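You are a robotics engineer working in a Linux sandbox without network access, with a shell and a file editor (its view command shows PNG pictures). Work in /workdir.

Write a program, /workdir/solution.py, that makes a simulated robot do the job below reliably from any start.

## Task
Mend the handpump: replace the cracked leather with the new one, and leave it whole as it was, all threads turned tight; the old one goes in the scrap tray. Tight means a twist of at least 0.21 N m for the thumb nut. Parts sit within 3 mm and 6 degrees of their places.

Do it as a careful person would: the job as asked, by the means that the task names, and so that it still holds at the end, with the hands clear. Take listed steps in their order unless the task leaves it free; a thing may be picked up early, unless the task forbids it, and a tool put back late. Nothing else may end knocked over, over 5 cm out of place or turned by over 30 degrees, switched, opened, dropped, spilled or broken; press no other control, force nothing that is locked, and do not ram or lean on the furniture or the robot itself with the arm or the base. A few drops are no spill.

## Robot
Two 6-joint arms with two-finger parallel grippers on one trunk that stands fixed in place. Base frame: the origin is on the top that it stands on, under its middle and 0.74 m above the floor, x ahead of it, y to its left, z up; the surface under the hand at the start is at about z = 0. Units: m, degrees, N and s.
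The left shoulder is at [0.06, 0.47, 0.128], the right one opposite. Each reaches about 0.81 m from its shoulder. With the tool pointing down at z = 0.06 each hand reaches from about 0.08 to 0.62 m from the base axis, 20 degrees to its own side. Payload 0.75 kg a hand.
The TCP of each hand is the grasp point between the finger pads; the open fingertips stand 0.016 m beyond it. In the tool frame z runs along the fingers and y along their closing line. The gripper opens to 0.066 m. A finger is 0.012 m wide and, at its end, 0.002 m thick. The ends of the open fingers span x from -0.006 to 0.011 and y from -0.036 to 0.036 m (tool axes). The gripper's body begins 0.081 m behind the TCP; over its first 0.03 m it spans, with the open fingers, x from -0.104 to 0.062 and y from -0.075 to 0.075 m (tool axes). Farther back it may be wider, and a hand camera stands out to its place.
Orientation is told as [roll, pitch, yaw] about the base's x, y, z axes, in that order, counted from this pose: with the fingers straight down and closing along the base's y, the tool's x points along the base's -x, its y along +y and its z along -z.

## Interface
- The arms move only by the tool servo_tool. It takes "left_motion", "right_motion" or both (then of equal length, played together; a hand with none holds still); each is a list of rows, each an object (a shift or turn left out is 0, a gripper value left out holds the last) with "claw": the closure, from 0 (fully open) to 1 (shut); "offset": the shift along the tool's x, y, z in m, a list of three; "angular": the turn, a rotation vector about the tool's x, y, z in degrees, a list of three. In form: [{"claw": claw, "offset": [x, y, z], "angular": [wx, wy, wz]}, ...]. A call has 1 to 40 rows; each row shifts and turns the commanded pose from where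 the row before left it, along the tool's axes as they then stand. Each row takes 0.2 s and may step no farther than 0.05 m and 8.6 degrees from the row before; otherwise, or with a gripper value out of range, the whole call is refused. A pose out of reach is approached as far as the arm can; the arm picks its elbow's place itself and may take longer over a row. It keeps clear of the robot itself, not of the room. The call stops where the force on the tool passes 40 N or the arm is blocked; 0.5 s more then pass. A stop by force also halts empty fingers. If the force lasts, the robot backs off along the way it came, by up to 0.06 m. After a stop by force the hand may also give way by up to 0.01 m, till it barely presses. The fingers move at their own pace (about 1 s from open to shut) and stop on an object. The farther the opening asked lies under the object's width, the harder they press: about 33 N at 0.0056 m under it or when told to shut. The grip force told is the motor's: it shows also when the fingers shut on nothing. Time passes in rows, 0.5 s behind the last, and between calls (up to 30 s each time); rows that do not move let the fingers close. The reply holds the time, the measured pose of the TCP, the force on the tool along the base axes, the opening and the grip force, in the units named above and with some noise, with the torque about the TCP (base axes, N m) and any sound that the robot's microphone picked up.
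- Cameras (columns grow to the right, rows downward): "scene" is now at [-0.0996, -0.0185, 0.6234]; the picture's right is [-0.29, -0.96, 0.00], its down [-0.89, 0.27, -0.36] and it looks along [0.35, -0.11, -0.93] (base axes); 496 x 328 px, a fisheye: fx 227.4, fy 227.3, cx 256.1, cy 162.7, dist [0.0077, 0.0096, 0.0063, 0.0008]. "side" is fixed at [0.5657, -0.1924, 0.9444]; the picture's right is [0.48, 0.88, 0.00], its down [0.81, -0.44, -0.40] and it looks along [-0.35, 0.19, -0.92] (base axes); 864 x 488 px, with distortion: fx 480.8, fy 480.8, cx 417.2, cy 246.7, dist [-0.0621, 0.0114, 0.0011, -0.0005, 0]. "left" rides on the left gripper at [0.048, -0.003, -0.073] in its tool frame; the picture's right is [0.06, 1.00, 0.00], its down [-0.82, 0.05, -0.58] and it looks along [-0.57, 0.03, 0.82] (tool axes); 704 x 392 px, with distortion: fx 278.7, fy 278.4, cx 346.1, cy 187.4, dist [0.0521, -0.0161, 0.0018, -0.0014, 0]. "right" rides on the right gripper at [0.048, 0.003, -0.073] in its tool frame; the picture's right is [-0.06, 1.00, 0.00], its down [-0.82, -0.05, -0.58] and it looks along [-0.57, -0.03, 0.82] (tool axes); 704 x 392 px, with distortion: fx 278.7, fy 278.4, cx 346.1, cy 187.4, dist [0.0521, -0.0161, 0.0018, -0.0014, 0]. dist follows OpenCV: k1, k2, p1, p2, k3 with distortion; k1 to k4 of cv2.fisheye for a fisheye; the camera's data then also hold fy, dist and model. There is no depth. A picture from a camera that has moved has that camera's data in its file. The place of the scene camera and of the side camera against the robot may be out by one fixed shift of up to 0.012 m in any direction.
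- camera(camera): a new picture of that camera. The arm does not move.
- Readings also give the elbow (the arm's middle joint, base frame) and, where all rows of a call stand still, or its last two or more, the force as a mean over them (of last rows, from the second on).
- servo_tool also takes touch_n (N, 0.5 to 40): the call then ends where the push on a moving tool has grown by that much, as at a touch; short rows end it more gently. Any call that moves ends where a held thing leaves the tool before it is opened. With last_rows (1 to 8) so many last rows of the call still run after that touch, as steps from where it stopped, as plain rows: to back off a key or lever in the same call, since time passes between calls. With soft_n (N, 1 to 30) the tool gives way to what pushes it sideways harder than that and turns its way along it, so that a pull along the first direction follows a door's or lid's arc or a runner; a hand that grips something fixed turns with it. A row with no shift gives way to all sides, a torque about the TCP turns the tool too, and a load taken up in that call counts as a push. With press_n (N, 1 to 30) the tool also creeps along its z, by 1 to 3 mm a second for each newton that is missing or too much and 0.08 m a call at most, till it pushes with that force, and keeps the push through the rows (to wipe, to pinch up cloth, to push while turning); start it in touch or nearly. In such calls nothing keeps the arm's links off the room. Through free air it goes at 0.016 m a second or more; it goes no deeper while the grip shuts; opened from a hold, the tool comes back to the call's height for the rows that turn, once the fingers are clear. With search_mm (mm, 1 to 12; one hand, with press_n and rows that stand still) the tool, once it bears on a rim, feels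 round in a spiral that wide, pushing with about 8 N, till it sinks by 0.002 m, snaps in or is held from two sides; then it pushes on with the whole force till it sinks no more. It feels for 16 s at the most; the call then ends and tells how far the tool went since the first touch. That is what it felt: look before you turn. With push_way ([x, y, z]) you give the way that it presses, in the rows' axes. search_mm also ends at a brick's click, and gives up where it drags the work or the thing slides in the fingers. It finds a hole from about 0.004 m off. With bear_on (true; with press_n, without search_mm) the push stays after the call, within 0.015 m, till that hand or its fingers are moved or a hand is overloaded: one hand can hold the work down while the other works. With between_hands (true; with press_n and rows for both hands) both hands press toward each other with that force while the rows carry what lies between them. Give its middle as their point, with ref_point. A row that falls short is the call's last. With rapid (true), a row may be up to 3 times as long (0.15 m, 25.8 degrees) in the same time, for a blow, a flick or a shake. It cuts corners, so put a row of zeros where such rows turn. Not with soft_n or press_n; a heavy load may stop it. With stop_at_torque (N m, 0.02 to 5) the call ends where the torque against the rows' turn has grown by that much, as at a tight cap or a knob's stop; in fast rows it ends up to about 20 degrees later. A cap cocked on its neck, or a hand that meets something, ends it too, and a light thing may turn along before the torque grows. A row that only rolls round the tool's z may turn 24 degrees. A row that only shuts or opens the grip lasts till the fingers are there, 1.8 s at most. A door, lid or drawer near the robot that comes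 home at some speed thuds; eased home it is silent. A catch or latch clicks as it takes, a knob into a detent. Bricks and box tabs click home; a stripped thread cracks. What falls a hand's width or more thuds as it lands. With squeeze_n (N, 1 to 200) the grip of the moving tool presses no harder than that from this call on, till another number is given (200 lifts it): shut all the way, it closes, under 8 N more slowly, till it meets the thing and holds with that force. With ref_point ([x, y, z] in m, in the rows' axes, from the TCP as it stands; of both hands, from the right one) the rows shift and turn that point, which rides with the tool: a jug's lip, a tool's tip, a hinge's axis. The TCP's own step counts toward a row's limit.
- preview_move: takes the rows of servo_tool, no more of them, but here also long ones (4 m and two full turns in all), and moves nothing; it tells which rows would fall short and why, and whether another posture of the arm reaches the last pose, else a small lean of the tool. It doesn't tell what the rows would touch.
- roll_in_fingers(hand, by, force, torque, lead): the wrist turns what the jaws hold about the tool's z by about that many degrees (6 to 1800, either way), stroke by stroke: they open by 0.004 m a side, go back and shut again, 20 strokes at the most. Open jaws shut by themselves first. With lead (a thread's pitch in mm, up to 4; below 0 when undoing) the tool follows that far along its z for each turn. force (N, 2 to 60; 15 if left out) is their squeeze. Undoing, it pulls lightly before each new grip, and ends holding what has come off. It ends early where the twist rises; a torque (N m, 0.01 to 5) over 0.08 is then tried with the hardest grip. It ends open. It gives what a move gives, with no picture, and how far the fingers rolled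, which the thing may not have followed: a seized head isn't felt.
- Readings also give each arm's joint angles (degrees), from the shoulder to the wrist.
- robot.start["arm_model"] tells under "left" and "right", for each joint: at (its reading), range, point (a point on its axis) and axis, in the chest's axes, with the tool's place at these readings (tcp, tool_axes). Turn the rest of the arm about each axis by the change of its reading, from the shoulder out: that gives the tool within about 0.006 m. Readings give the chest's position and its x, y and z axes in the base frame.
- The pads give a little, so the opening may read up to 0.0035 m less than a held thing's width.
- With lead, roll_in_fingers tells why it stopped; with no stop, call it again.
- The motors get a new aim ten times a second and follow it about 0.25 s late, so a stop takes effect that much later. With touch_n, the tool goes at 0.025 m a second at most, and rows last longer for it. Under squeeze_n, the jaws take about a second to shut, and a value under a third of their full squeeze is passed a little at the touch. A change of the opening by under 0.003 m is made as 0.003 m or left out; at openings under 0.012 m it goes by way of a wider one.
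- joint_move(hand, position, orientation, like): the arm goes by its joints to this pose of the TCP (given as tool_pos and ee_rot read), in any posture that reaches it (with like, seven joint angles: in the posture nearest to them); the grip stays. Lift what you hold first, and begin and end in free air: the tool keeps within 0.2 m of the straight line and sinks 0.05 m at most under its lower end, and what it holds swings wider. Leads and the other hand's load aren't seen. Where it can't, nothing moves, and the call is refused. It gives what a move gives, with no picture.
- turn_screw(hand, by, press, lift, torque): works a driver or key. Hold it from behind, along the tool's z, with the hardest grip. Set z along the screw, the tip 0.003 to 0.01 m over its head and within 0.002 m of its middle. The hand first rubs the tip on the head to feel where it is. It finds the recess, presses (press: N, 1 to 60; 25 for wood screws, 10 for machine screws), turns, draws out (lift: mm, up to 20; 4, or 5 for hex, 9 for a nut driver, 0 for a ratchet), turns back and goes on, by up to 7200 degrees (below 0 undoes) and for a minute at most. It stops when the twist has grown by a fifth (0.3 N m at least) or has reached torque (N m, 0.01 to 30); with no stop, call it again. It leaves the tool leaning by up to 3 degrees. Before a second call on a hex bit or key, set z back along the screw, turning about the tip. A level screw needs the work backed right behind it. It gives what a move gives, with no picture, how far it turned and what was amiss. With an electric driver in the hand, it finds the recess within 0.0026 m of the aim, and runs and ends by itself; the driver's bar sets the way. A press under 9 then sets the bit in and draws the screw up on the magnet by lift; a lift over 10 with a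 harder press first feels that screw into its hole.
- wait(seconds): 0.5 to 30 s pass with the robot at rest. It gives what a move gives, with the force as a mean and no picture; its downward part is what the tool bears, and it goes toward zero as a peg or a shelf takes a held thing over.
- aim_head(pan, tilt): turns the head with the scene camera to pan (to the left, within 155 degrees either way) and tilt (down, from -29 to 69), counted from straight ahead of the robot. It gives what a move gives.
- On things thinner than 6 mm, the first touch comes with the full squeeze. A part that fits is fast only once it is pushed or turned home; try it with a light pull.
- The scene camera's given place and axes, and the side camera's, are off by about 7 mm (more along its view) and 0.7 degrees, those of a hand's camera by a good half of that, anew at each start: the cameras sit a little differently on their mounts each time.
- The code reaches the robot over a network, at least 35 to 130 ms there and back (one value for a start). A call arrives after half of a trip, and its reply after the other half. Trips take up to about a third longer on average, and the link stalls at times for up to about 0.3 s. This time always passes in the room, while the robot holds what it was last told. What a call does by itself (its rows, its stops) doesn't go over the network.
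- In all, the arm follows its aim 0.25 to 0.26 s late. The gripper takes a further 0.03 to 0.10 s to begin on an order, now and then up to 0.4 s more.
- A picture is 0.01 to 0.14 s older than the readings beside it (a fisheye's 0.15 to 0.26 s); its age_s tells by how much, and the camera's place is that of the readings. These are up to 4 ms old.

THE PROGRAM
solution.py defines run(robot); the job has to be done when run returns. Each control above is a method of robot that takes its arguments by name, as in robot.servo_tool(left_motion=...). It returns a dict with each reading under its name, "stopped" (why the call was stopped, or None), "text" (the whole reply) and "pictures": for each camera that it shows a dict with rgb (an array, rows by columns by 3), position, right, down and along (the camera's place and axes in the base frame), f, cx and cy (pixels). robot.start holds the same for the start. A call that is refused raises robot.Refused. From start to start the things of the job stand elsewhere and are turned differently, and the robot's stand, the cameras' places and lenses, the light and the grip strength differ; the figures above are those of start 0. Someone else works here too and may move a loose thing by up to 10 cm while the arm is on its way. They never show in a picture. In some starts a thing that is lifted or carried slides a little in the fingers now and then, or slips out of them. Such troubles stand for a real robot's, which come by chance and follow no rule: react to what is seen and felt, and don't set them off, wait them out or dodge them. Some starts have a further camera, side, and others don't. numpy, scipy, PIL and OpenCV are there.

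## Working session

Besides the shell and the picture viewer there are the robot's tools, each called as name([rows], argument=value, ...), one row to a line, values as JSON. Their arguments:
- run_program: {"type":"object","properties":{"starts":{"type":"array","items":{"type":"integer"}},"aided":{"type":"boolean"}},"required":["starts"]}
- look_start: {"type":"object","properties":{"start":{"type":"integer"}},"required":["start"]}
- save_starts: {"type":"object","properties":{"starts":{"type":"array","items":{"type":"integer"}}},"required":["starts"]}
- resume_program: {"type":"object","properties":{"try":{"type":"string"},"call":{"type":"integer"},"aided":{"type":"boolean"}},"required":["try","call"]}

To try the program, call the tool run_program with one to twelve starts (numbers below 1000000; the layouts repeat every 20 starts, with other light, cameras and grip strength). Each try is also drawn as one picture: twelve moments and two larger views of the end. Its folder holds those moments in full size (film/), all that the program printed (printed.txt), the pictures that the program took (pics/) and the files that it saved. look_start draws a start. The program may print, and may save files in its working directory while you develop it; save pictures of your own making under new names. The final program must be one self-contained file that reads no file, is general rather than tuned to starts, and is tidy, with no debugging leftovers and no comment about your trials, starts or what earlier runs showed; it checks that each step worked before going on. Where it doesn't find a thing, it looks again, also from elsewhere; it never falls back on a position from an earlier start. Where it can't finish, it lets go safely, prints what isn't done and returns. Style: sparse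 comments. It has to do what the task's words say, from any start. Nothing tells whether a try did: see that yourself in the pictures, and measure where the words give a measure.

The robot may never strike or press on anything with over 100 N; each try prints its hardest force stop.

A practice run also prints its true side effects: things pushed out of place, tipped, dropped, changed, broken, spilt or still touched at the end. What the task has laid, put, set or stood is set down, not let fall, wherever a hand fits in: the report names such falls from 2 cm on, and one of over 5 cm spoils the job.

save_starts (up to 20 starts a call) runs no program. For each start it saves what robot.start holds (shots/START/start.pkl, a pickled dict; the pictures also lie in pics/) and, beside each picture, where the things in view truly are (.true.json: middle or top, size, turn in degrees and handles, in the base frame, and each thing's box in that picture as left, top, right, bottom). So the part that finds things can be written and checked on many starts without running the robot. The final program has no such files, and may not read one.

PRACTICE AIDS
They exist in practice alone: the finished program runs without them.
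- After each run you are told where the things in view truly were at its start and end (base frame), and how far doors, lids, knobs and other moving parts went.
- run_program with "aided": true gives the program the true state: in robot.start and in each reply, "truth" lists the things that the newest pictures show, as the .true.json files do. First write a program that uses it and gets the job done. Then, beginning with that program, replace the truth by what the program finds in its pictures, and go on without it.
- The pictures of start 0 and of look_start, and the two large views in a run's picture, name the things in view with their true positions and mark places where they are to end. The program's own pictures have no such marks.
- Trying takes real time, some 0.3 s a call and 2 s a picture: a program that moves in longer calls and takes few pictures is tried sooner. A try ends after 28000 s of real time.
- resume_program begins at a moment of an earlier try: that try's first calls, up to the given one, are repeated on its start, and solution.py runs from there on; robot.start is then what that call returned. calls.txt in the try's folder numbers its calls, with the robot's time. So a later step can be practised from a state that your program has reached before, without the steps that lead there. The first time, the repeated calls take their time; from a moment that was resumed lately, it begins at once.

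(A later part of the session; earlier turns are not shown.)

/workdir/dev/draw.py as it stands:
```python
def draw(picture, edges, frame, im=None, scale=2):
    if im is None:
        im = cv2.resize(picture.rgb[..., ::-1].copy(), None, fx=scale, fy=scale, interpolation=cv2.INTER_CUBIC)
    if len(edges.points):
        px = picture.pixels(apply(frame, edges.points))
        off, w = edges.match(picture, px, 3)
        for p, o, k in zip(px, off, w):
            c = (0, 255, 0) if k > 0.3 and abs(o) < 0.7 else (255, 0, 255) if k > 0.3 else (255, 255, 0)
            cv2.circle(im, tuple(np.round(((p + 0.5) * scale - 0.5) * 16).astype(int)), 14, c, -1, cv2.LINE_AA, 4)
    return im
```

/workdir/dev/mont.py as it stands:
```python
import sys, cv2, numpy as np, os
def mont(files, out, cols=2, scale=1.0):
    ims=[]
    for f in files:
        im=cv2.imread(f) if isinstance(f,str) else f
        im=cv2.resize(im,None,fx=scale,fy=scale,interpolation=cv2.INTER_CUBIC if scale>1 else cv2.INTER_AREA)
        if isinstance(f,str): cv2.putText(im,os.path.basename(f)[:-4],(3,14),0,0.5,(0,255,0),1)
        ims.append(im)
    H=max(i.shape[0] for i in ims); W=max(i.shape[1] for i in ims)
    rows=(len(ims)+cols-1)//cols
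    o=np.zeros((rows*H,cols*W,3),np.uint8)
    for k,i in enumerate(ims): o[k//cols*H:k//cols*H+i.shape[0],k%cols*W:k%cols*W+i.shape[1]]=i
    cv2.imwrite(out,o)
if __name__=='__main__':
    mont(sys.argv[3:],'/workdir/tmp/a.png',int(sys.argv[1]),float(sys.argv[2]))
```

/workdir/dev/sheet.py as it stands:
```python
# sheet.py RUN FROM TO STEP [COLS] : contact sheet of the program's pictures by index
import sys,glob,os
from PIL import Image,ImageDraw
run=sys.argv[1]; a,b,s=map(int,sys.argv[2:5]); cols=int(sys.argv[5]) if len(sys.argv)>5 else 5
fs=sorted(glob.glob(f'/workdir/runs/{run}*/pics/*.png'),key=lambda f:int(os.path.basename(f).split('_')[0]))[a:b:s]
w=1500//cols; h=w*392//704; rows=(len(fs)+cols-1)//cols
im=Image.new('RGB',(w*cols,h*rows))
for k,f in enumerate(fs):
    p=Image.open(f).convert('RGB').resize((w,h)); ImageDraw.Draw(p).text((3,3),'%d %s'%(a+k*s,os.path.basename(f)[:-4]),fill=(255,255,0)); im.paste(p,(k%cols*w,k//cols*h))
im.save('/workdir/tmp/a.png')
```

View /workdir/tmp/a.png

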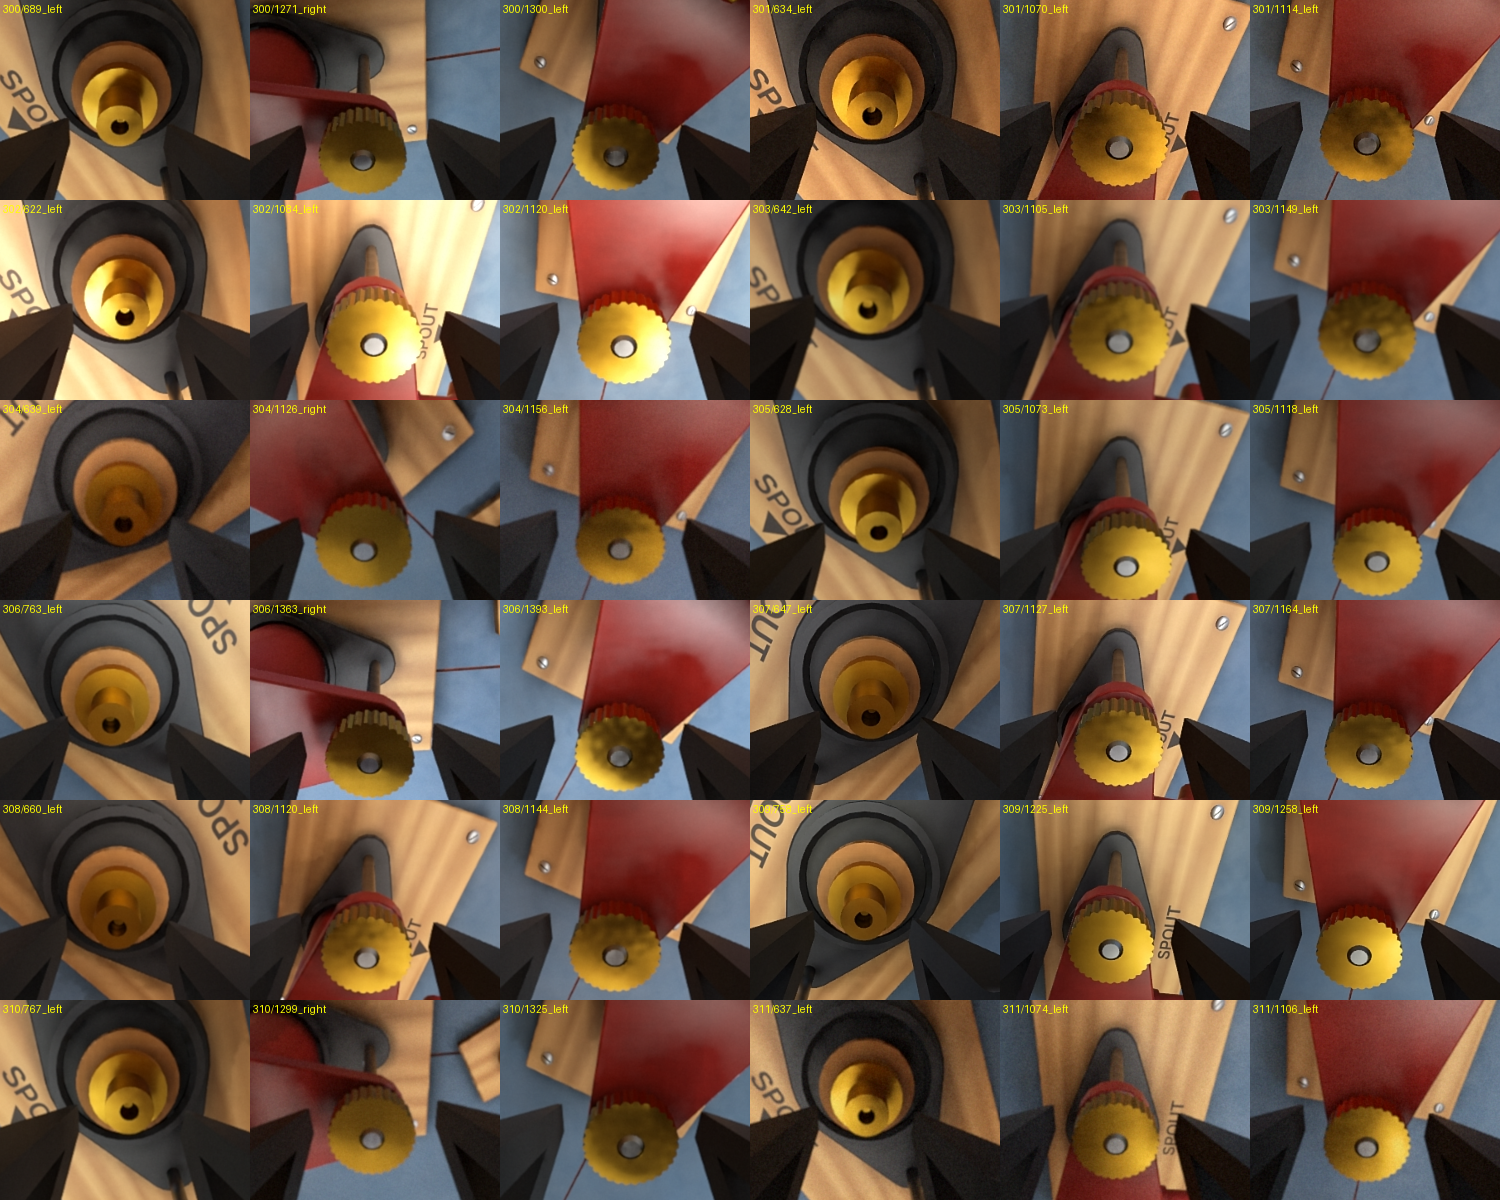

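run_program(starts=[312,313,314,315,316,317,318,319,332,334,337,339])

```text
start 312: the program ran to its end; ended at 1915 s after 1139 calls; force stops 0; side effects: none; picture: runs/043_start312/film.png
truly, at the start (base frame, m): new leather middle [0.303, -0.173, 0.023], turned -83.0 degrees; pump barrel middle [0.254, 0.0, 0.09], turned -90.0 degrees; thumb nut middle [0.275, 0.064, 0.15], turned -90.0 degrees; thumb nut middle [0.275, -0.064, 0.15], turned -90.0 degrees; lift pump scrap top [0.261, -0.32, 0.004], turned -113.0 degrees; pump plunger middle [0.275, 0.0, 0.117], slid to -0.0 (shut 0.0, open 0.04); peg board middle [0.303, -0.173, 0.012], turned -83.0 degrees; handpump leaflet middle [0.507, -0.144, 0.133], turned -98.0 degrees; scrap tray middle [0.261, -0.32, 0.013], turned -113.0 degrees; enamel mug middle [0.569, 0.557, 0.043], turned 110.0 degrees
truly, at the end (base frame, m): new leather middle [0.275, 0.0, 0.045], turned -90.0 degrees; pump barrel middle [0.253, -0.001, 0.09], turned -90.0 degrees; thumb nut middle [0.275, 0.064, 0.15], turned 169.0 degrees; thumb nut middle [0.275, -0.064, 0.15], turned -110.0 degrees; cracked leather middle [0.26, -0.319, 0.007], turned 0.0 degrees; lift pump scrap top [0.261, -0.319, 0.004], turned -113.0 degrees; scrap tray middle [0.261, -0.319, 0.013], turned -113.0 degrees; peg board middle [0.303, -0.173, 0.012], turned -83.0 degrees; handpump leaflet middle [0.507, -0.144, 0.133], turned -98.0 degrees
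truly, parts that move: pump plunger slides from 0 (shut) to 40 (open) mm: -0 at the start, -0 to 1.3 on the way, -0 at the end
The thumb nuts are tight at 0.32 and 0.32 N m.
The pump is mended.

start 313: the program ran to its end; ended at 4523 s after 1537 calls; force stops 0; side effects: none; picture: runs/043_start313/film.png
truly, at the start (base frame, m): new leather middle [0.3, -0.222, 0.023], turned -108.0 degrees; pump barrel middle [0.304, 0.0, 0.09], turned -90.0 degrees; thumb nut middle [0.325, 0.064, 0.15], turned -90.0 degrees; thumb nut middle [0.325, -0.064, 0.15], turned -90.0 degrees; lift pump scrap top [0.327, -0.378, 0.004], turned -111.0 degrees; pump plunger middle [0.325, 0.0, 0.117], slid to -0.0 (shut 0.0, open 0.04); peg board middle [0.3, -0.222, 0.012], turned -108.0 degrees; handpump leaflet middle [0.526, -0.296, 0.133], turned -91.0 degrees; scrap tray middle [0.327, -0.378, 0.013], turned -111.0 degrees
truly, at the end (base frame, m): new leather middle [0.326, 0.0, 0.045], turned 39.0 degrees; pump barrel middle [0.303, -0.001, 0.09], turned -90.0 degrees; thumb nut middle [0.325, 0.064, 0.151], turned -180.0 degrees; thumb nut middle [-0.038, -0.185, 0.008], turned -125.0 degrees; cracked leather middle [0.328, -0.378, 0.007], turned 155.0 degrees; lift pump scrap top [0.327, -0.378, 0.004], turned -111.0 degrees; scrap tray middle [0.327, -0.378, 0.013], turned -111.0 degrees; peg board middle [0.3, -0.222, 0.012], turned -108.0 degrees; handpump leaflet middle [0.526, -0.296, 0.133], turned -91.0 degrees
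truly, parts that move: pump plunger slides from 0 (shut) to 40 (open) mm: -0 at the start, -0 to 1.4 on the way, 0 at the end
Trying again: the right thumb nut slipped out of the fingers
Trying again: the right thumb nut is not seen where it should be
Trying again: no hand can bring the right thumb nut there
Trying again: no hand can bring the right thumb nut there
Trying again: no hand can bring the right thumb nut there
Trying again: no hand can bring the right thumb nut there
Trying again: the cracked leather slipped out of the fingers
Trying again: the right arm was stopped (stopped in row 8 (right hand): the arm was blocked (hand on something outside); the commanded pose is now the measured one)
Trying again: the cracked leather has turned in the fingers
Trying again: the cracked leather has turned in the fingers
Trying again: the cracked leather has turned in the fingers
Trying again: the right thumb nut is not seen where it should be
Trying again: the right thumb nut was not found
Trying again: the right thumb nut is not seen where it should be
Trying again: the right thumb nut was not found
Trying again: no hand can bring the right thumb nut there
Trying again: the right thumb nut was not found
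Trying again: the right thumb nut was not found
Trying again: the right thumb nut is not seen where it should be
Trying again: no hand can bring the right thumb nut there
Stopped: the right thumb nut was not found. Not done: screw on the right thumb nut; tighten the thumb nuts

start 314: the program ran to its end; ended at 2005 s after 1231 calls; force stops 0; side effects: none; picture: runs/043_start314/film.png
truly, at the start (base frame, m): new leather middle [0.19, -0.099, 0.023], turned -60.0 degrees; pump barrel middle [0.204, 0.1, 0.09], turned -90.0 degrees; thumb nut middle [0.225, 0.164, 0.15], turned -90.0 degrees; thumb nut middle [0.225, 0.036, 0.15], turned -90.0 degrees; lift pump scrap top [0.248, -0.233, 0.004], turned -75.0 degrees; pump plunger middle [0.225, 0.1, 0.117], slid to -0.0 (shut 0.0, open 0.04); handpump leaflet middle [0.46, -0.075, 0.133], turned -97.0 degrees; scrap tray middle [0.248, -0.233, 0.013], turned -75.0 degrees; peg board middle [0.19, -0.099, 0.012], turned -60.0 degrees
truly, at the end (base frame, m): new leather middle [0.225, 0.099, 0.045], turned -105.0 degrees; pump barrel middle [0.204, 0.101, 0.09], turned -90.0 degrees; thumb nut middle [0.225, 0.164, 0.15], turned -55.0 degrees; thumb nut middle [0.225, 0.036, 0.15], turned -157.0 degrees; cracked leather middle [0.248, -0.236, 0.007], turned 46.0 degrees; lift pump scrap top [0.249, -0.238, 0.004], turned -75.0 degrees; scrap tray middle [0.249, -0.238, 0.013], turned -75.0 degrees; pump plunger middle [0.226, 0.101, 0.117], slid to 0.0002 (shut 0.0, open 0.04)
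truly, parts that move: pump plunger slides from 0 (shut) to 40 (open) mm: -0 at the start, -0 to 1.1 on the way, 0.2 at the end
Trying again: the barrel slipped out of the fingers
The thumb nuts are tight at 0.34 and 0.33 N m.
The pump is mended.

start 315: the program ran to its end; ended at 1921 s after 1126 calls; force stops 0; side effects: none; picture: runs/043_start315/film.png
truly, at the start (base frame, m): new leather middle [0.18, -0.075, 0.023], turned -110.0 degrees; pump barrel middle [0.154, 0.1, 0.09], turned -90.0 degrees; thumb nut middle [0.175, 0.164, 0.15], turned -90.0 degrees; thumb nut middle [0.175, 0.036, 0.15], turned -90.0 degrees; lift pump scrap top [0.172, -0.205, 0.004], turned -172.0 degrees; pump plunger middle [0.175, 0.1, 0.117], slid to -0.0 (shut 0.0, open 0.04); handpump leaflet middle [0.398, -0.128, 0.133], turned -77.0 degrees; peg board middle [0.18, -0.075, 0.012], turned -110.0 degrees; scrap tray middle [0.172, -0.205, 0.013], turned -172.0 degrees
truly, at the end (base frame, m): new leather middle [0.175, 0.101, 0.045], turned 135.0 degrees; pump barrel middle [0.153, 0.101, 0.09], turned -90.0 degrees; thumb nut middle [0.175, 0.164, 0.15], turned -160.0 degrees; thumb nut middle [0.175, 0.036, 0.15], turned -81.0 degrees; cracked leather middle [0.172, -0.206, 0.007], turned 147.0 degrees; lift pump scrap top [0.172, -0.205, 0.004], turned -172.0 degrees; pump plunger middle [0.175, 0.101, 0.117], slid to -0.0 (shut 0.0, open 0.04); scrap tray middle [0.172, -0.205, 0.013], turned -172.0 degrees; handpump leaflet middle [0.398, -0.128, 0.133], turned -77.0 degrees; enamel mug middle [0.469, 0.657, 0.043], turned 110.0 degrees
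truly, parts that move: pump plunger slides from 0 (shut) to 40 (open) mm: -0 at the start, -0 to 1 on the way, -0 at the end
Trying again: the cracked leather has turned in the fingers
Trying again: the cracked leather has turned in the fingers
Trying again: the cracked leather has turned in the fingers
Trying again: the left thumb nut has turned in the fingers
Trying again: the right thumb nut is not seen where it should be
The thumb nuts are tight at 0.41 and 0.35 N m.
The pump is mended.

start 316: the program ran to its end; ended at 1860 s after 1101 calls; force stops 0; side effects: none; picture: runs/043_start316/film.png
truly, at the start (base frame, m): new leather middle [0.196, -0.078, 0.023], turned -79.0 degrees; pump barrel middle [0.254, 0.1, 0.09], turned -90.0 degrees; thumb nut middle [0.275, 0.164, 0.15], turned -90.0 degrees; thumb nut middle [0.275, 0.036, 0.15], turned -90.0 degrees; lift pump scrap top [0.236, -0.267, 0.004], turned -97.0 degrees; pump plunger middle [0.275, 0.1, 0.117], slid to -0.0 (shut 0.0, open 0.04); peg board middle [0.196, -0.078, 0.012], turned -79.0 degrees; handpump leaflet middle [0.527, -0.217, 0.133], turned -79.0 degrees; scrap tray middle [0.236, -0.267, 0.013], turned -97.0 degrees
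truly, at the end (base frame, m): new leather middle [0.276, 0.099, 0.045], turned 31.0 degrees; pump barrel middle [0.254, 0.101, 0.09], turned -90.0 degrees; thumb nut middle [0.275, 0.164, 0.15], turned -119.0 degrees; thumb nut middle [0.275, 0.036, 0.15], turned -114.0 degrees; cracked leather middle [0.232, -0.266, 0.007], turned 44.0 degrees; lift pump scrap top [0.236, -0.267, 0.004], turned -97.0 degrees; scrap tray middle [0.236, -0.267, 0.013], turned -97.0 degrees; pump plunger middle [0.275, 0.101, 0.117], slid to -0.0 (shut 0.0, open 0.04); handpump leaflet middle [0.527, -0.217, 0.133], turned -79.0 degrees
truly, parts that move: pump plunger slides from 0 (shut) to 40 (open) mm: -0 at the start, -0 to 1.5 on the way, -0 at the end
The thumb nuts are tight at 0.33 and 0.32 N m.
The pump is mended.

start 317: the program ran to its end; ended at 1832 s after 1081 calls; force stops 0; side effects: none; picture: runs/043_start317/film.png
truly, at the start (base frame, m): new leather middle [0.21, -0.092, 0.023], turned -67.0 degrees; pump barrel middle [0.254, 0.1, 0.09], turned -90.0 degrees; thumb nut middle [0.275, 0.164, 0.15], turned -90.0 degrees; thumb nut middle [0.275, 0.036, 0.15], turned -90.0 degrees; lift pump scrap top [0.27, -0.22, 0.004], turned -103.0 degrees; pump plunger middle [0.275, 0.1, 0.117], slid to -0.0 (shut 0.0, open 0.04); peg board middle [0.21, -0.092, 0.012], turned -67.0 degrees; scrap tray middle [0.27, -0.22, 0.013], turned -103.0 degrees; handpump leaflet middle [0.458, -0.272, 0.133], turned -85.0 degrees
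truly, at the end (base frame, m): new leather middle [0.276, 0.1, 0.045], turned -120.0 degrees; pump barrel middle [0.254, 0.101, 0.09], turned -90.0 degrees; thumb nut middle [0.275, 0.164, 0.15], turned -143.0 degrees; thumb nut middle [0.275, 0.036, 0.15], turned -156.0 degrees; cracked leather middle [0.272, -0.221, 0.007], turned -165.0 degrees; lift pump scrap top [0.269, -0.224, 0.004], turned -103.0 degrees; handpump leaflet middle [0.458, -0.272, 0.133], turned -85.0 degrees; pump plunger middle [0.275, 0.101, 0.117], slid to -0.0 (shut 0.0, open 0.04); scrap tray middle [0.269, -0.224, 0.013], turned -103.0 degrees
truly, parts that move: pump plunger slides from 0 (shut) to 40 (open) mm: -0 at the start, -0 to 1.5 on the way, -0 at the end
The thumb nuts are tight at 0.34 and 0.32 N m.
The pump is mended.

start 318: the program ran to its end; ended at 1887 s after 1137 calls; force stops 0; side effects: none; picture: runs/043_start318/film.png
truly, at the start (base frame, m): new leather middle [0.182, -0.148, 0.023], turned -84.0 degrees; pump barrel middle [0.204, 0.05, 0.09], turned -90.0 degrees; thumb nut middle [0.225, 0.114, 0.15], turned -90.0 degrees; thumb nut middle [0.225, -0.014, 0.15], turned -90.0 degrees; lift pump scrap top [0.256, -0.323, 0.004], turned -94.0 degrees; pump plunger middle [0.225, 0.05, 0.117], slid to -0.0 (shut 0.0, open 0.04); handpump leaflet middle [0.436, -0.113, 0.133], turned -95.0 degrees; peg board middle [0.182, -0.148, 0.012], turned -84.0 degrees; scrap tray middle [0.256, -0.323, 0.013], turned -94.0 degrees
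truly, at the end (base frame, m): new leather middle [0.225, 0.051, 0.045], turned 45.0 degrees; pump barrel middle [0.204, 0.05, 0.09], turned -90.0 degrees; thumb nut middle [0.225, 0.114, 0.15], turned 48.0 degrees; thumb nut middle [0.225, -0.014, 0.15], turned -157.0 degrees; cracked leather middle [0.258, -0.323, 0.007], turned -150.0 degrees; lift pump scrap top [0.257, -0.323, 0.004], turned -94.0 degrees; scrap tray middle [0.257, -0.323, 0.013], turned -94.0 degrees; peg board middle [0.182, -0.148, 0.012], turned -84.0 degrees; pump plunger middle [0.226, 0.05, 0.117], slid to -0.0 (shut 0.0, open 0.04); handpump leaflet middle [0.436, -0.113, 0.133], turned -95.0 degrees; enamel mug middle [0.519, 0.607, 0.043], turned 110.0 degrees
truly, parts that move: pump plunger slides from 0 (shut) to 40 (open) mm: -0 at the start, -0 to 1.6 on the way, -0 at the end
The thumb nuts are tight at 0.35 and 0.31 N m.
The pump is mended.

start 319: the program ran to its end; ended at 1833 s after 1082 calls; force stops 0; side effects: none; picture: runs/043_start319/film.png
truly, at the start (base frame, m): new leather middle [0.219, -0.192, 0.023], turned -84.0 degrees; pump barrel middle [0.254, 0.0, 0.09], turned -90.0 degrees; thumb nut middle [0.275, 0.064, 0.15], turned -90.0 degrees; thumb nut middle [0.275, -0.064, 0.15], turned -90.0 degrees; lift pump scrap top [0.351, -0.188, 0.004], turned -154.0 degrees; pump plunger middle [0.275, 0.0, 0.117], slid to -0.0 (shut 0.0, open 0.04); scrap tray middle [0.351, -0.188, 0.013], turned -154.0 degrees; peg board middle [0.219, -0.192, 0.012], turned -84.0 degrees; handpump leaflet middle [0.55, -0.206, 0.133], turned -86.0 degrees
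truly, at the end (base frame, m): new leather middle [0.275, 0.0, 0.045], turned -90.0 degrees; pump barrel middle [0.254, -0.001, 0.09], turned -90.0 degrees; thumb nut middle [0.275, 0.064, 0.15], turned 0.0 degrees; thumb nut middle [0.275, -0.064, 0.15], turned -34.0 degrees; cracked leather middle [0.345, -0.188, 0.007], turned 151.0 degrees; lift pump scrap top [0.347, -0.191, 0.004], turned -154.0 degrees; peg board middle [0.219, -0.192, 0.012], turned -84.0 degrees; scrap tray middle [0.347, -0.191, 0.013], turned -154.0 degrees; handpump leaflet middle [0.55, -0.206, 0.133], turned -86.0 degrees
truly, parts that move: pump plunger slides from 0 (shut) to 40 (open) mm: -0 at the start, -0 to 1.8 on the way, -0 at the end
The thumb nuts are tight at 0.35 and 0.33 N m.
The pump is mended.

start 332: the program ran to its end; ended at 1957 s after 1147 calls; force stops 0; side effects: none; picture: runs/043_start332/film.png
truly, at the start (base frame, m): new leather middle [0.303, -0.173, 0.023], turned -83.0 degrees; pump barrel middle [0.254, 0.0, 0.09], turned -90.0 degrees; thumb nut middle [0.275, 0.064, 0.15], turned -90.0 degrees; thumb nut middle [0.275, -0.064, 0.15], turned -90.0 degrees; lift pump scrap top [0.261, -0.32, 0.004], turned -113.0 degrees; pump plunger middle [0.275, 0.0, 0.117], slid to -0.0 (shut 0.0, open 0.04); peg board middle [0.303, -0.173, 0.012], turned -83.0 degrees; scrap tray middle [0.261, -0.32, 0.013], turned -113.0 degrees; handpump leaflet middle [0.507, -0.144, 0.133], turned -98.0 degrees
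truly, at the end (base frame, m): new leather middle [0.275, 0.001, 0.045], turned -36.0 degrees; pump barrel middle [0.253, 0.001, 0.09], turned -90.0 degrees; thumb nut middle [0.275, 0.064, 0.15], turned -106.0 degrees; thumb nut middle [0.275, -0.064, 0.15], turned -12.0 degrees; cracked leather middle [0.262, -0.323, 0.007], turned 179.0 degrees; lift pump scrap top [0.259, -0.323, 0.004], turned -113.0 degrees; scrap tray middle [0.259, -0.323, 0.013], turned -113.0 degrees; peg board middle [0.304, -0.173, 0.012], turned -83.0 degrees; handpump leaflet middle [0.507, -0.144, 0.133], turned -98.0 degrees
truly, parts that move: pump plunger slides from 0 (shut) to 40 (open) mm: -0 at the start, -0 to 1.2 on the way, -0 at the end
Trying again: the barrel slipped out of the fingers
Trying again: the barrel is not seen where it should be
The thumb nuts are tight at 0.34 and 0.31 N m.
The pump is mended.

start 334: the program ran to its end; ended at 1793 s after 1119 calls; force stops 0; side effects: none; picture: runs/043_start334/film.png
truly, at the start (base frame, m): new leather middle [0.19, -0.1, 0.023], turned -60.0 degrees; pump barrel middle [0.204, 0.1, 0.09], turned -90.0 degrees; thumb nut middle [0.225, 0.164, 0.15], turned -90.0 degrees; thumb nut middle [0.225, 0.036, 0.15], turned -90.0 degrees; lift pump scrap top [0.248, -0.233, 0.004], turned -75.0 degrees; pump plunger middle [0.225, 0.1, 0.117], slid to -0.0 (shut 0.0, open 0.04); handpump leaflet middle [0.46, -0.076, 0.133], turned -97.0 degrees; peg board middle [0.19, -0.1, 0.012], turned -60.0 degrees; scrap tray middle [0.248, -0.233, 0.013], turned -75.0 degrees
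truly, at the end (base frame, m): new leather middle [0.226, 0.1, 0.045], turned -30.0 degrees; pump barrel middle [0.205, 0.1, 0.09], turned -90.0 degrees; thumb nut middle [0.225, 0.164, 0.15], turned -85.0 degrees; thumb nut middle [0.225, 0.036, 0.15], turned -144.0 degrees; cracked leather middle [0.246, -0.228, 0.007], turned 46.0 degrees; lift pump scrap top [0.247, -0.23, 0.004], turned -75.0 degrees; scrap tray middle [0.247, -0.23, 0.013], turned -75.0 degrees; pump plunger middle [0.226, 0.1, 0.117], slid to -0.0 (shut 0.0, open 0.04)
truly, parts that move: pump plunger slides from 0 (shut) to 40 (open) mm: -0 at the start, -0 to 1.3 on the way, -0 at the end
Trying again: the cracked leather has turned in the fingers
The thumb nuts are tight at 0.34 and 0.29 N m.
The pump is mended.

start 337: the program ran to its end; ended at 1692 s after 1014 calls; force stops 0; side effects: none; picture: runs/043_start337/film.png
truly, at the start (base frame, m): new leather middle [0.21, -0.092, 0.023], turned -67.0 degrees; pump barrel middle [0.254, 0.1, 0.09], turned -90.0 degrees; thumb nut middle [0.275, 0.164, 0.15], turned -90.0 degrees; thumb nut middle [0.275, 0.036, 0.15], turned -90.0 degrees; lift pump scrap top [0.27, -0.22, 0.004], turned -103.0 degrees; pump plunger middle [0.275, 0.1, 0.117], slid to -0.0 (shut 0.0, open 0.04); peg board middle [0.21, -0.092, 0.012], turned -67.0 degrees; scrap tray middle [0.27, -0.22, 0.013], turned -103.0 degrees; handpump leaflet middle [0.458, -0.272, 0.133], turned -85.0 degrees
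truly, at the end (base frame, m): new leather middle [0.275, 0.099, 0.045], turned -122.0 degrees; pump barrel middle [0.253, 0.1, 0.09], turned -90.0 degrees; thumb nut middle [0.275, 0.164, 0.15], turned -152.0 degrees; thumb nut middle [0.275, 0.036, 0.15], turned -172.0 degrees; cracked leather middle [0.269, -0.219, 0.007], turned -165.0 degrees; lift pump scrap top [0.27, -0.22, 0.004], turned -103.0 degrees; handpump leaflet middle [0.458, -0.272, 0.133], turned -85.0 degrees; pump plunger middle [0.275, 0.1, 0.117], slid to -0.0 (shut 0.0, open 0.04); scrap tray middle [0.27, -0.22, 0.013], turned -103.0 degrees
truly, parts that move: pump plunger slides from 0 (shut) to 40 (open) mm: -0 at the start, -0 to 1.1 on the way, -0 at the end
Trying again: the right arm finds no clear way
The thumb nuts are tight at 0.32 and 0.31 N m.
The pump is mended.

start 339: the program ran to its end; ended at 2117 s after 1255 calls; force stops 0; side effects: none; picture: runs/043_start339/film.png
truly, at the start (base frame, m): new leather middle [0.219, -0.192, 0.023], turned -84.0 degrees; pump barrel middle [0.254, 0.0, 0.09], turned -90.0 degrees; thumb nut middle [0.275, 0.064, 0.15], turned -90.0 degrees; thumb nut middle [0.275, -0.064, 0.15], turned -90.0 degrees; lift pump scrap top [0.351, -0.188, 0.004], turned -154.0 degrees; pump plunger middle [0.275, 0.0, 0.117], slid to -0.0 (shut 0.0, open 0.04); scrap tray middle [0.351, -0.188, 0.013], turned -154.0 degrees; peg board middle [0.219, -0.192, 0.012], turned -84.0 degrees; handpump leaflet middle [0.55, -0.206, 0.133], turned -86.0 degrees
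truly, at the end (base frame, m): new leather middle [0.275, 0.0, 0.045], turned -106.0 degrees; pump barrel middle [0.254, -0.001, 0.09], turned -90.0 degrees; thumb nut middle [0.275, 0.064, 0.15], turned 117.0 degrees; thumb nut middle [0.275, -0.064, 0.15], turned 57.0 degrees; cracked leather middle [0.344, -0.187, 0.007], turned 151.0 degrees; lift pump scrap top [0.347, -0.191, 0.004], turned -154.0 degrees; peg board middle [0.219, -0.192, 0.012], turned -84.0 degrees; scrap tray middle [0.347, -0.191, 0.013], turned -154.0 degrees; handpump leaflet middle [0.55, -0.206, 0.133], turned -86.0 degrees
truly, parts that move: pump plunger slides from 0 (shut) to 40 (open) mm: -0 at the start, -0 to 1.4 on the way, -0 at the end
Trying again: the barrel is not seen where it should be
The thumb nuts are tight at 0.39 and 0.34 N m.
The pump is mended.
```

View /workdir/runs/043_start313/film.png

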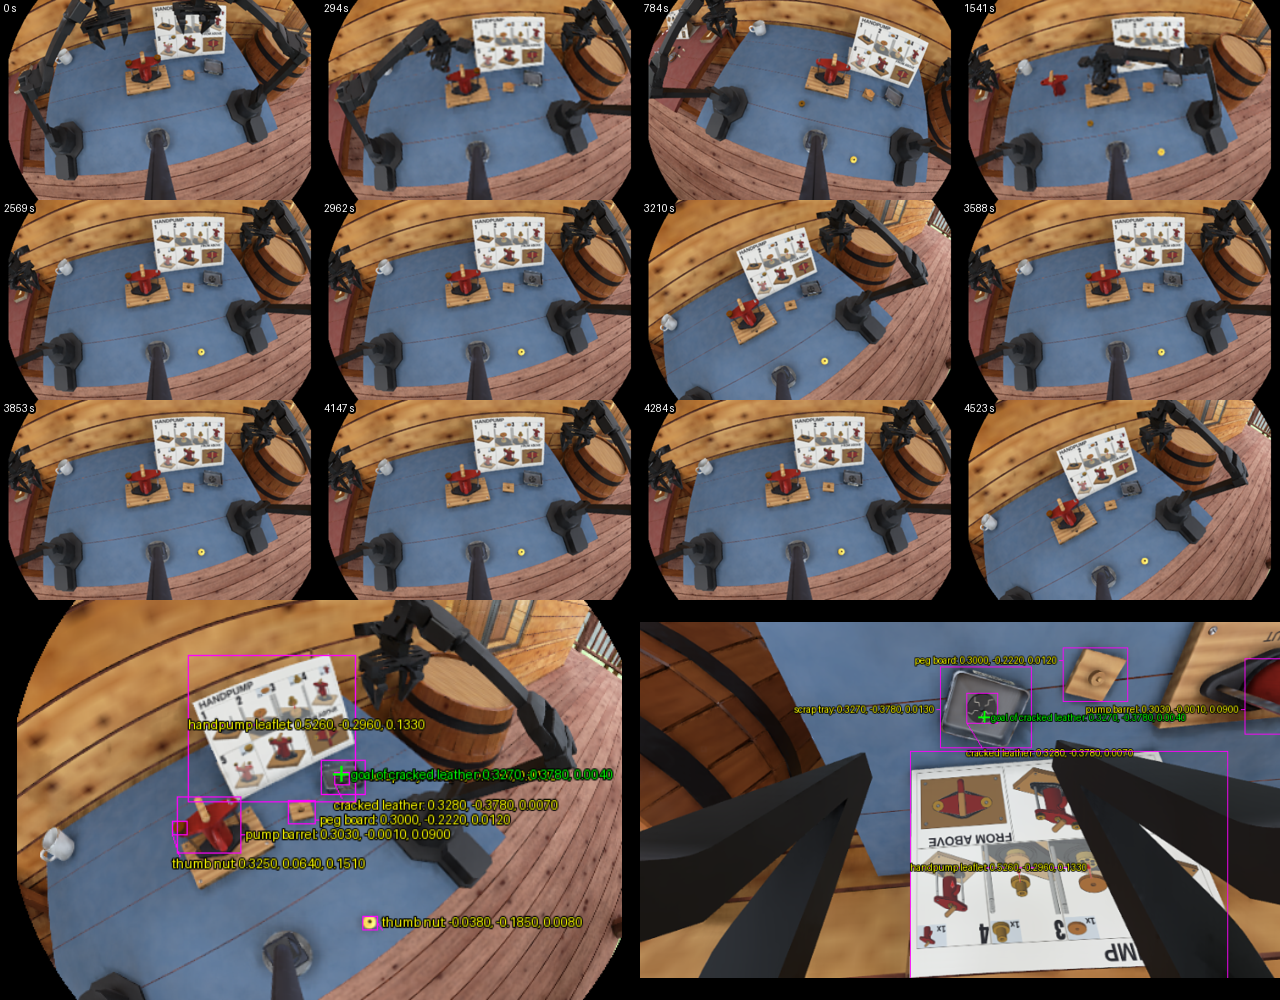

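```bash
cd /workdir; python3 dev/sheet.py 043_start313 40 70 1 6; cat dev/rf.py; cat dev/fake.py; cat dev/replay.py | head -40
```

```text
# rf.py RUN PREV K...: refit the held thing in picture K, starting from its in-hand pose at picture PREV
exec(open('/workdir/dev/fake.py').read())
class FA:
    def __init__(s,dev): s.d=dev; s.opening=dev['opening']; s.held=None; s.hand=dev['hand']
    def camera(s): return s.d['cam']
    def mount(s): return s.d['mount']
    def tool(s): return s.d['cam']@inv(s.d['mount'])
def state(run,k,prev=None):
    pic,dev=shot(run,k); j=Job(Fake(int(run.split('start')[1])%20)); B=inv(dev['base']); j.rig.state[:3]=*B[:2,3],heading(B[:,0])
    a=FA(dev); pd=shot(run,prev)[1] if prev else dev
    for t,(n,p,lost,seated,held) in zip(j.things,pd['things']):
        t.frame,t.lost,t.seated=p,lost,seated
        if held: t.holder=a; a.held=t; t.frame=inv(FA(pd).tool())@p
    return j,a,pic
if __name__=='__main__' and len(sys.argv)>3:
    run,prev=sys.argv[1],int(sys.argv[2])
    for k in map(int,sys.argv[3:]):
        j,a,pic=state(run,k,prev); f0=j.fit; out=[]
        def fit(*x):
            f=f0(*x); out.append('%.2f/%d/%.1f'%(f.support,f.count,f.surprise)); return f
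        j.fit=fit; t0=time.time(); r=j.refit(pic,a,a.held); p=a.held.pose
        print(k,a.held.name,r,mm(p[:3,3]),'tilt %.1f'%tilt(p),'stroke',j.stroke,' '.join(out),'%.1fs'%(time.time()-t0))
exec(open('/workdir/dev/lib.py').read())
TR={}
for s in range(20):
    T={}
    for f in glob.glob(f'/workdir/shots/{s}/pics/*.true.json'):
        for t in json.load(open(f))['things']: T[t['name']]=t
    TR[s]=T
class Fake:
    Refused=ValueError
    def __init__(s,k): s.start=pickle.load(open(f'/workdir/shots/{k}/start.pkl','rb'))
class OV:
    grid=np.array([[[9,9,0.]]])
    def layer(s,*a): return np.zeros((1,1))
def fake(k):
    j=Job(Fake(k)); T=TR[k]
    j.rig.state[:2]=T['pump plunger']['centre'][:2]; B=j.rig.base()
    for th,n,y0 in ((j.tray,'scrap tray',0),(j.pegs,'peg board',0),(j.leaflet,'handpump leaflet',90)):
        if n not in T: print('missing',n); T[n]=dict(centre=[.13,-.13] if 'tray' in n else T['new leather']['centre'],yaw=0)
        th.frame=B@pose((*T[n]['centre'][:2],0),spin('z',T[n]['yaw']+y0)); th.lost=False
    j.leather.frame=j.pegs.frame@pose(.02*Z); j.leather.lost=False; j.overview=OV()
    for a in j.arms: a.joints=a.home.copy(); a.seat=pose((.048,0,-.073),np.array([[0,1,0],[-.82,0,-.57],[-.57,0,.82]]).T)
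    return j
import pickle,sys,glob
run,a,b,name=sys.argv[1],int(sys.argv[2]),int(sys.argv[3]),sys.argv[4]
L=pickle.load(open(glob.glob(f'/workdir/runs/{run}*/log.pkl')[0],'rb'))
calls=[(k,L[k-1][0],L[k-1][1]) for k in range(a+1,b+1)]
open('/workdir/solution.py','w').write(f'''CALLS={calls!r}
def run(robot):
    for k,n,kw in CALLS:
        r=getattr(robot,n)(**kw)
        if n=='camera': continue
        p=robot.camera(camera='scene')
        print(k,n,r['clock'],r['stopped'],[(t['centre'],t.get('tilt'),t.get('yaw')) for t in p['truth'] if {name!r} in t['name']])
''')
```

View /workdir/tmp/a.png

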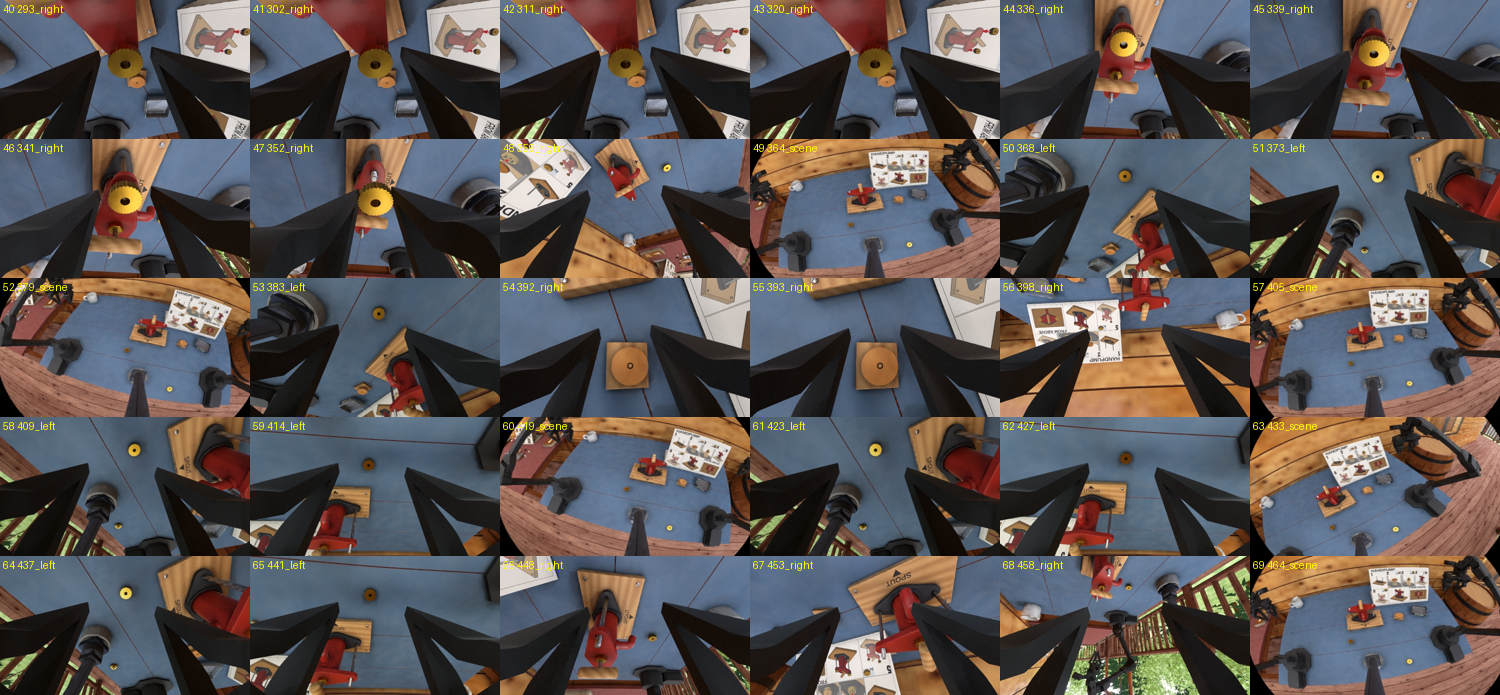

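```bash
cd /workdir; cat dev/res.py | head -40; echo ------; cat dev/upset.py | head -70; echo -----; cat dev/lib.py; sed -n 325,345p runs/043_start313/calls.txt | tr '\n' ';'
```

```text
# res.py RUN CALL STEP [extra.py]: builds solution.py that goes on from a moment of a try (arms in free air)
import pickle,sys,glob,os,numpy as np
run,k,step=sys.argv[1],int(sys.argv[2]),int(sys.argv[3])
L=pickle.load(open(glob.glob(f'/workdir/runs/{run}*/log.pkl')[0],'rb'))
dev=[r['dev'] for n,kw,r in L[:k] if 'dev' in r][-1]
s=int(glob.glob(f'/workdir/runs/{run}*/')[0].split('start')[1].strip('/'))
S=pickle.load(open(f'/workdir/shots/{s%20}/start.pkl','rb'))
T0=[t for t in L[13][2]['truth'] if 'plunger' in t['name']]
extra=open(sys.argv[4]).read() if len(sys.argv)>4 else 'def prepare(job): pass\n'
open('/workdir/tmp/res_x.py','w').write(f'''
{extra}
class Proxy:
    def __init__(s, r): s.r = r; s.start = {{'arm_model': {S['arm_model']!r}, **r.start, 'chest position': {list(S['chest position'])!r}, 'truth': {T0!r}}}
    def __getattr__(s, n): return getattr(s.r, n)
def survey(self):
    B = inv(np.array({dev['base'].tolist()!r})); self.rig.state[:3] = *B[:2, 3], heading(B[:, 0])
    for t, (n, p, lost, seated, held) in zip(self.things, {[(n,p.tolist(),bool(a),bool(b),bool(c)) for n,p,a,b,c in dev['things']]!r}):
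        t.frame, t.lost, t.seated = np.array(p), lost, seated
    self.on_peg = {step} < 8
    self.rig.call('wait', seconds=1)
    for arm in self.arms:
        arm.anchor(); arm.open(FULL_OPENING); self.sight_fingers(arm)
    picture = self.head_picture(HEAD_VIEWS[0])
    self.overview = self.table_view(picture, self.bodies(self.rig.base() @ picture.told, None))
    self.overview.tones[:] = np.where((cv2.dilate(np.uint8(self.overview.tones[..., RED] > 0.3), np.ones((35, 35))) > 0)[..., None], UNSEEN, self.overview.tones)
    for arm in self.arms[::-1]: self.sight_pump(arm)
    prepare(self)
Job.survey = survey
_steps = Job.steps
Job.steps = lambda self: _steps(self)[{step}:{os.environ.get('END','')}]
_run2 = run
def run(robot): _run2(Proxy(robot))
''')
os.system('/workdir/dev/mk.sh dev/dbg.py tmp/res_x.py')
------

# ======== dev only: lays things on their side or head, then has them righted
def upset(self, thing, leans):
    own = thing.recoveries
    for lean in leans:
        try:
            if thing.lost: self.seek(thing)
            thing.recoveries = lambda: [(0, spin('y', lean))]
            found = self.plan(thing, LYING)
            if not found: print('no plan to upset', thing.name, lean); break
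            self.take(thing, *found[:2]); self.put(thing.holder, thing, LYING)
        except Trouble as e:
            print('upset failed', thing.name, e)
            thing.recoveries = own
            if thing.holder: thing.bound_for = LYING if thing.fallen else ASIDE; return
            break
        finally: thing.recoveries = own
        note('UPSET', thing.name, lean, truth(thing.name))
    thing.lost = True
    thing.frame = pose((*thing.frame[:2, 3] + 0.02, 0))
_arrived = Job.arrived
def arrived(self, thing, goal): return _arrived(self, thing, goal) and not (goal is ASIDE and thing.symmetric and thing.fallen)
Job.arrived = arrived
_found = Bench.found
def found(self, thing, frame):
    _found(self, thing, frame); note('found', thing.name, mm(frame[:3, 3]), 'tilt %.0f' % np.degrees(np.arccos(np.clip(frame[2, 2], -1, 1))), 'seated' * thing.seated, truth(thing.name))
Bench.found = found
_steps = Job.steps
def steps(self):
    s = _steps(self); odd = int(abs(self.rig.reply['right_tool_pos'][0]) * 1e4) % 2
    plan = ((95,), (95, 155), (100,)) if odd else ((95, 155), (60,), (100, 170))
    print('upsets', plan)
    extra = [x for t, p in zip((*self.nuts, self.weight), plan) for x in (('upset', upset, self, t, p), ('right it', self.carry, t, ASIDE))]
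    return s[:6] + extra + s[8:9]
Job.steps = steps
-----
import sys, pickle, json, time, glob, os
for f in sorted(glob.glob('/workdir/src/[a-z]_*.py')): exec(compile(open(f).read(), f, 'exec'))
exec(open('/workdir/dev/draw.py').read())
sys.path.insert(0,'/workdir/dev')
from mont import mont
np.set_printoptions(precision=4, suppress=True, linewidth=170)
def log(run): return pickle.load(open(glob.glob(f'/workdir/runs/{run}*/log.pkl')[0],'rb'))
def mm(g): return (np.asarray(g) * ([1e3, 1e3, 1e3, 1, 1, 1] if len(g) == 6 else 1e3)).round(1)
def view(L,k,tag=None):
    r=L[k][2]; return dict(k=k,pic=Picture(list(r['pictures'].values())[0]),cam=r['cam'].copy(),others=[(finger_shape(r['opening']),inv(r['mount']))],tag=tag)
def bundle(views, model, D, free, rounds=(6,4,3,2,2,2), prior=0.004, sg=(3,1)):
    D=dict(D); D0=dict(D); sg=np.sqrt(np.diag(spread(*sg)))
    for reach in rounds:
        n=len(free); H=np.eye(n)/prior**2; g=np.array([(D0[k]-D[k])/prior**2 for k in free]); parts=[]; rs=[]
        for v in views:
            S=model(D,v['tag']); Sd=[model({**D,k:D[k]+1e-4},v['tag']) for k in free]
            e=Edges(v['pic'],S,inv(v['cam']),v['others'],3.0)
            def pts(SS):
                P=np.zeros_like(e.points)
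                for k in np.unique(e.rows[:,0]).astype(int):
                    m=e.rows[:,0]==k; P[m]=SS[k].at(e.rows[m,1],e.rows[m,2])
                return P
            pr=lambda cam,P:(v['pic'].pixels(apply(inv(cam),P))*e.normals).sum(1)
            b=pr(v['cam'],e.points)
            Jd=np.array([(pr(v['cam'],pts(s))-b)/1e-4 for s in Sd]).T
            Jc=np.array([(pr(nudged(v['cam'],a*sg*.01),e.points)-b)/.01 for a in np.eye(6)]).T
            off,w=e.match(v['pic'],v['pic'].pixels(apply(inv(v['cam']),e.points)),reach)
            w=w/(1+(off/(.35*reach))**2)**2; rs.append(off[w>.2]); v['edges']=e
            A=(Jc.T*w)@Jc+np.eye(6); B=(Jc.T*w)@Jd; a=(Jc.T*w)@off
            H+=(Jd.T*w)@Jd-B.T@np.linalg.solve(A,B); g+=(Jd.T*w)@off-B.T@np.linalg.solve(A,a); parts.append((A,B,a))
        dd=np.linalg.solve(H,g)
        for k,x in zip(free,dd): D[k]+=x
        for v,(A,B,a) in zip(views,parts): v['cam']=nudged(v['cam'],np.linalg.solve(A,a-B@dd)*sg)
    print('rms',np.concatenate(rs).std().round(3),len(np.concatenate(rs)))
    sd=np.sqrt(np.diag(np.linalg.inv(H)))
    print(', '.join('%s=%.2f(%.2f)'%(k,D[k]*1e3,s*1e3) for k,s in zip(free,sd)))
    return D
def colours(views, model, D):
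    """mean picture colour for each colour pair"""
    out={}
    for v in views:
        S=model(D,v['tag']); px=np.stack(np.meshgrid(np.arange(4,700,3.),np.arange(4,388,3.)),-1).reshape(-1,2)
        depth,col,which=cast([(S,inv(v['cam']))]+v['others'],v['pic'].rays(px)); c=v['pic'].colour(px[None])[0]
        for key in np.unique(np.c_[which,col],axis=0):
            m=(np.c_[which,col]==key).all(1)
            if 0<=key[0]<len(S): out.setdefault(tuple(key[1:].astype(int).tolist()),[]).append(np.median(c[m],0))
    names={v:k for k,v in COLOURS.items()}
    for k,c in out.items(): print(names[k],k,np.median(c,0).round(),np.std(c,0).round(),len(c))
def shot(run,k):
    """picture of call k (1-based) with dev data"""
    d=glob.glob(f'/workdir/runs/{run}*/')[0]
    if d not in _L: _L[d]=pickle.load(open(d+'log.pkl','rb'))
    L=_L[d]; r=L[k-1][2]; cam,p=list(r['pictures'].items())[0]
    n=sum(1 for x in L[:k] if x[0]=='camera')
    f=sorted(x for x in glob.glob(d+'pics/*.png') if not os.path.basename(x).startswith('000'))
    f.sort(key=lambda x:int(os.path.basename(x).split('_')[0]))
    return Picture({**p,'rgb':cv2.imread(f[n-1])[...,::-1]}),r.get('dev')
_L={}
325 567.7 s servo_tool;326 567.8 s camera;327 590.1 s joint_move;328 593.5 s servo_tool;329 594.4 s servo_tool;330 594.5 s camera;331 619.7 s joint_move;332 626.7 s servo_tool;333 628.1 s aim_head;334 629.3 s wait;335 629.4 s camera;336 631.5 s joint_move;337 636.9 s servo_tool;338 637.7 s servo_tool;339 637.8 s camera;340 660.8 s servo_tool;341 661.9 s joint_move;342 667.3 s servo_tool;343 668.3 s joint_move;344 676.9 s servo_tool;345 681.4 s servo_tool;
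```

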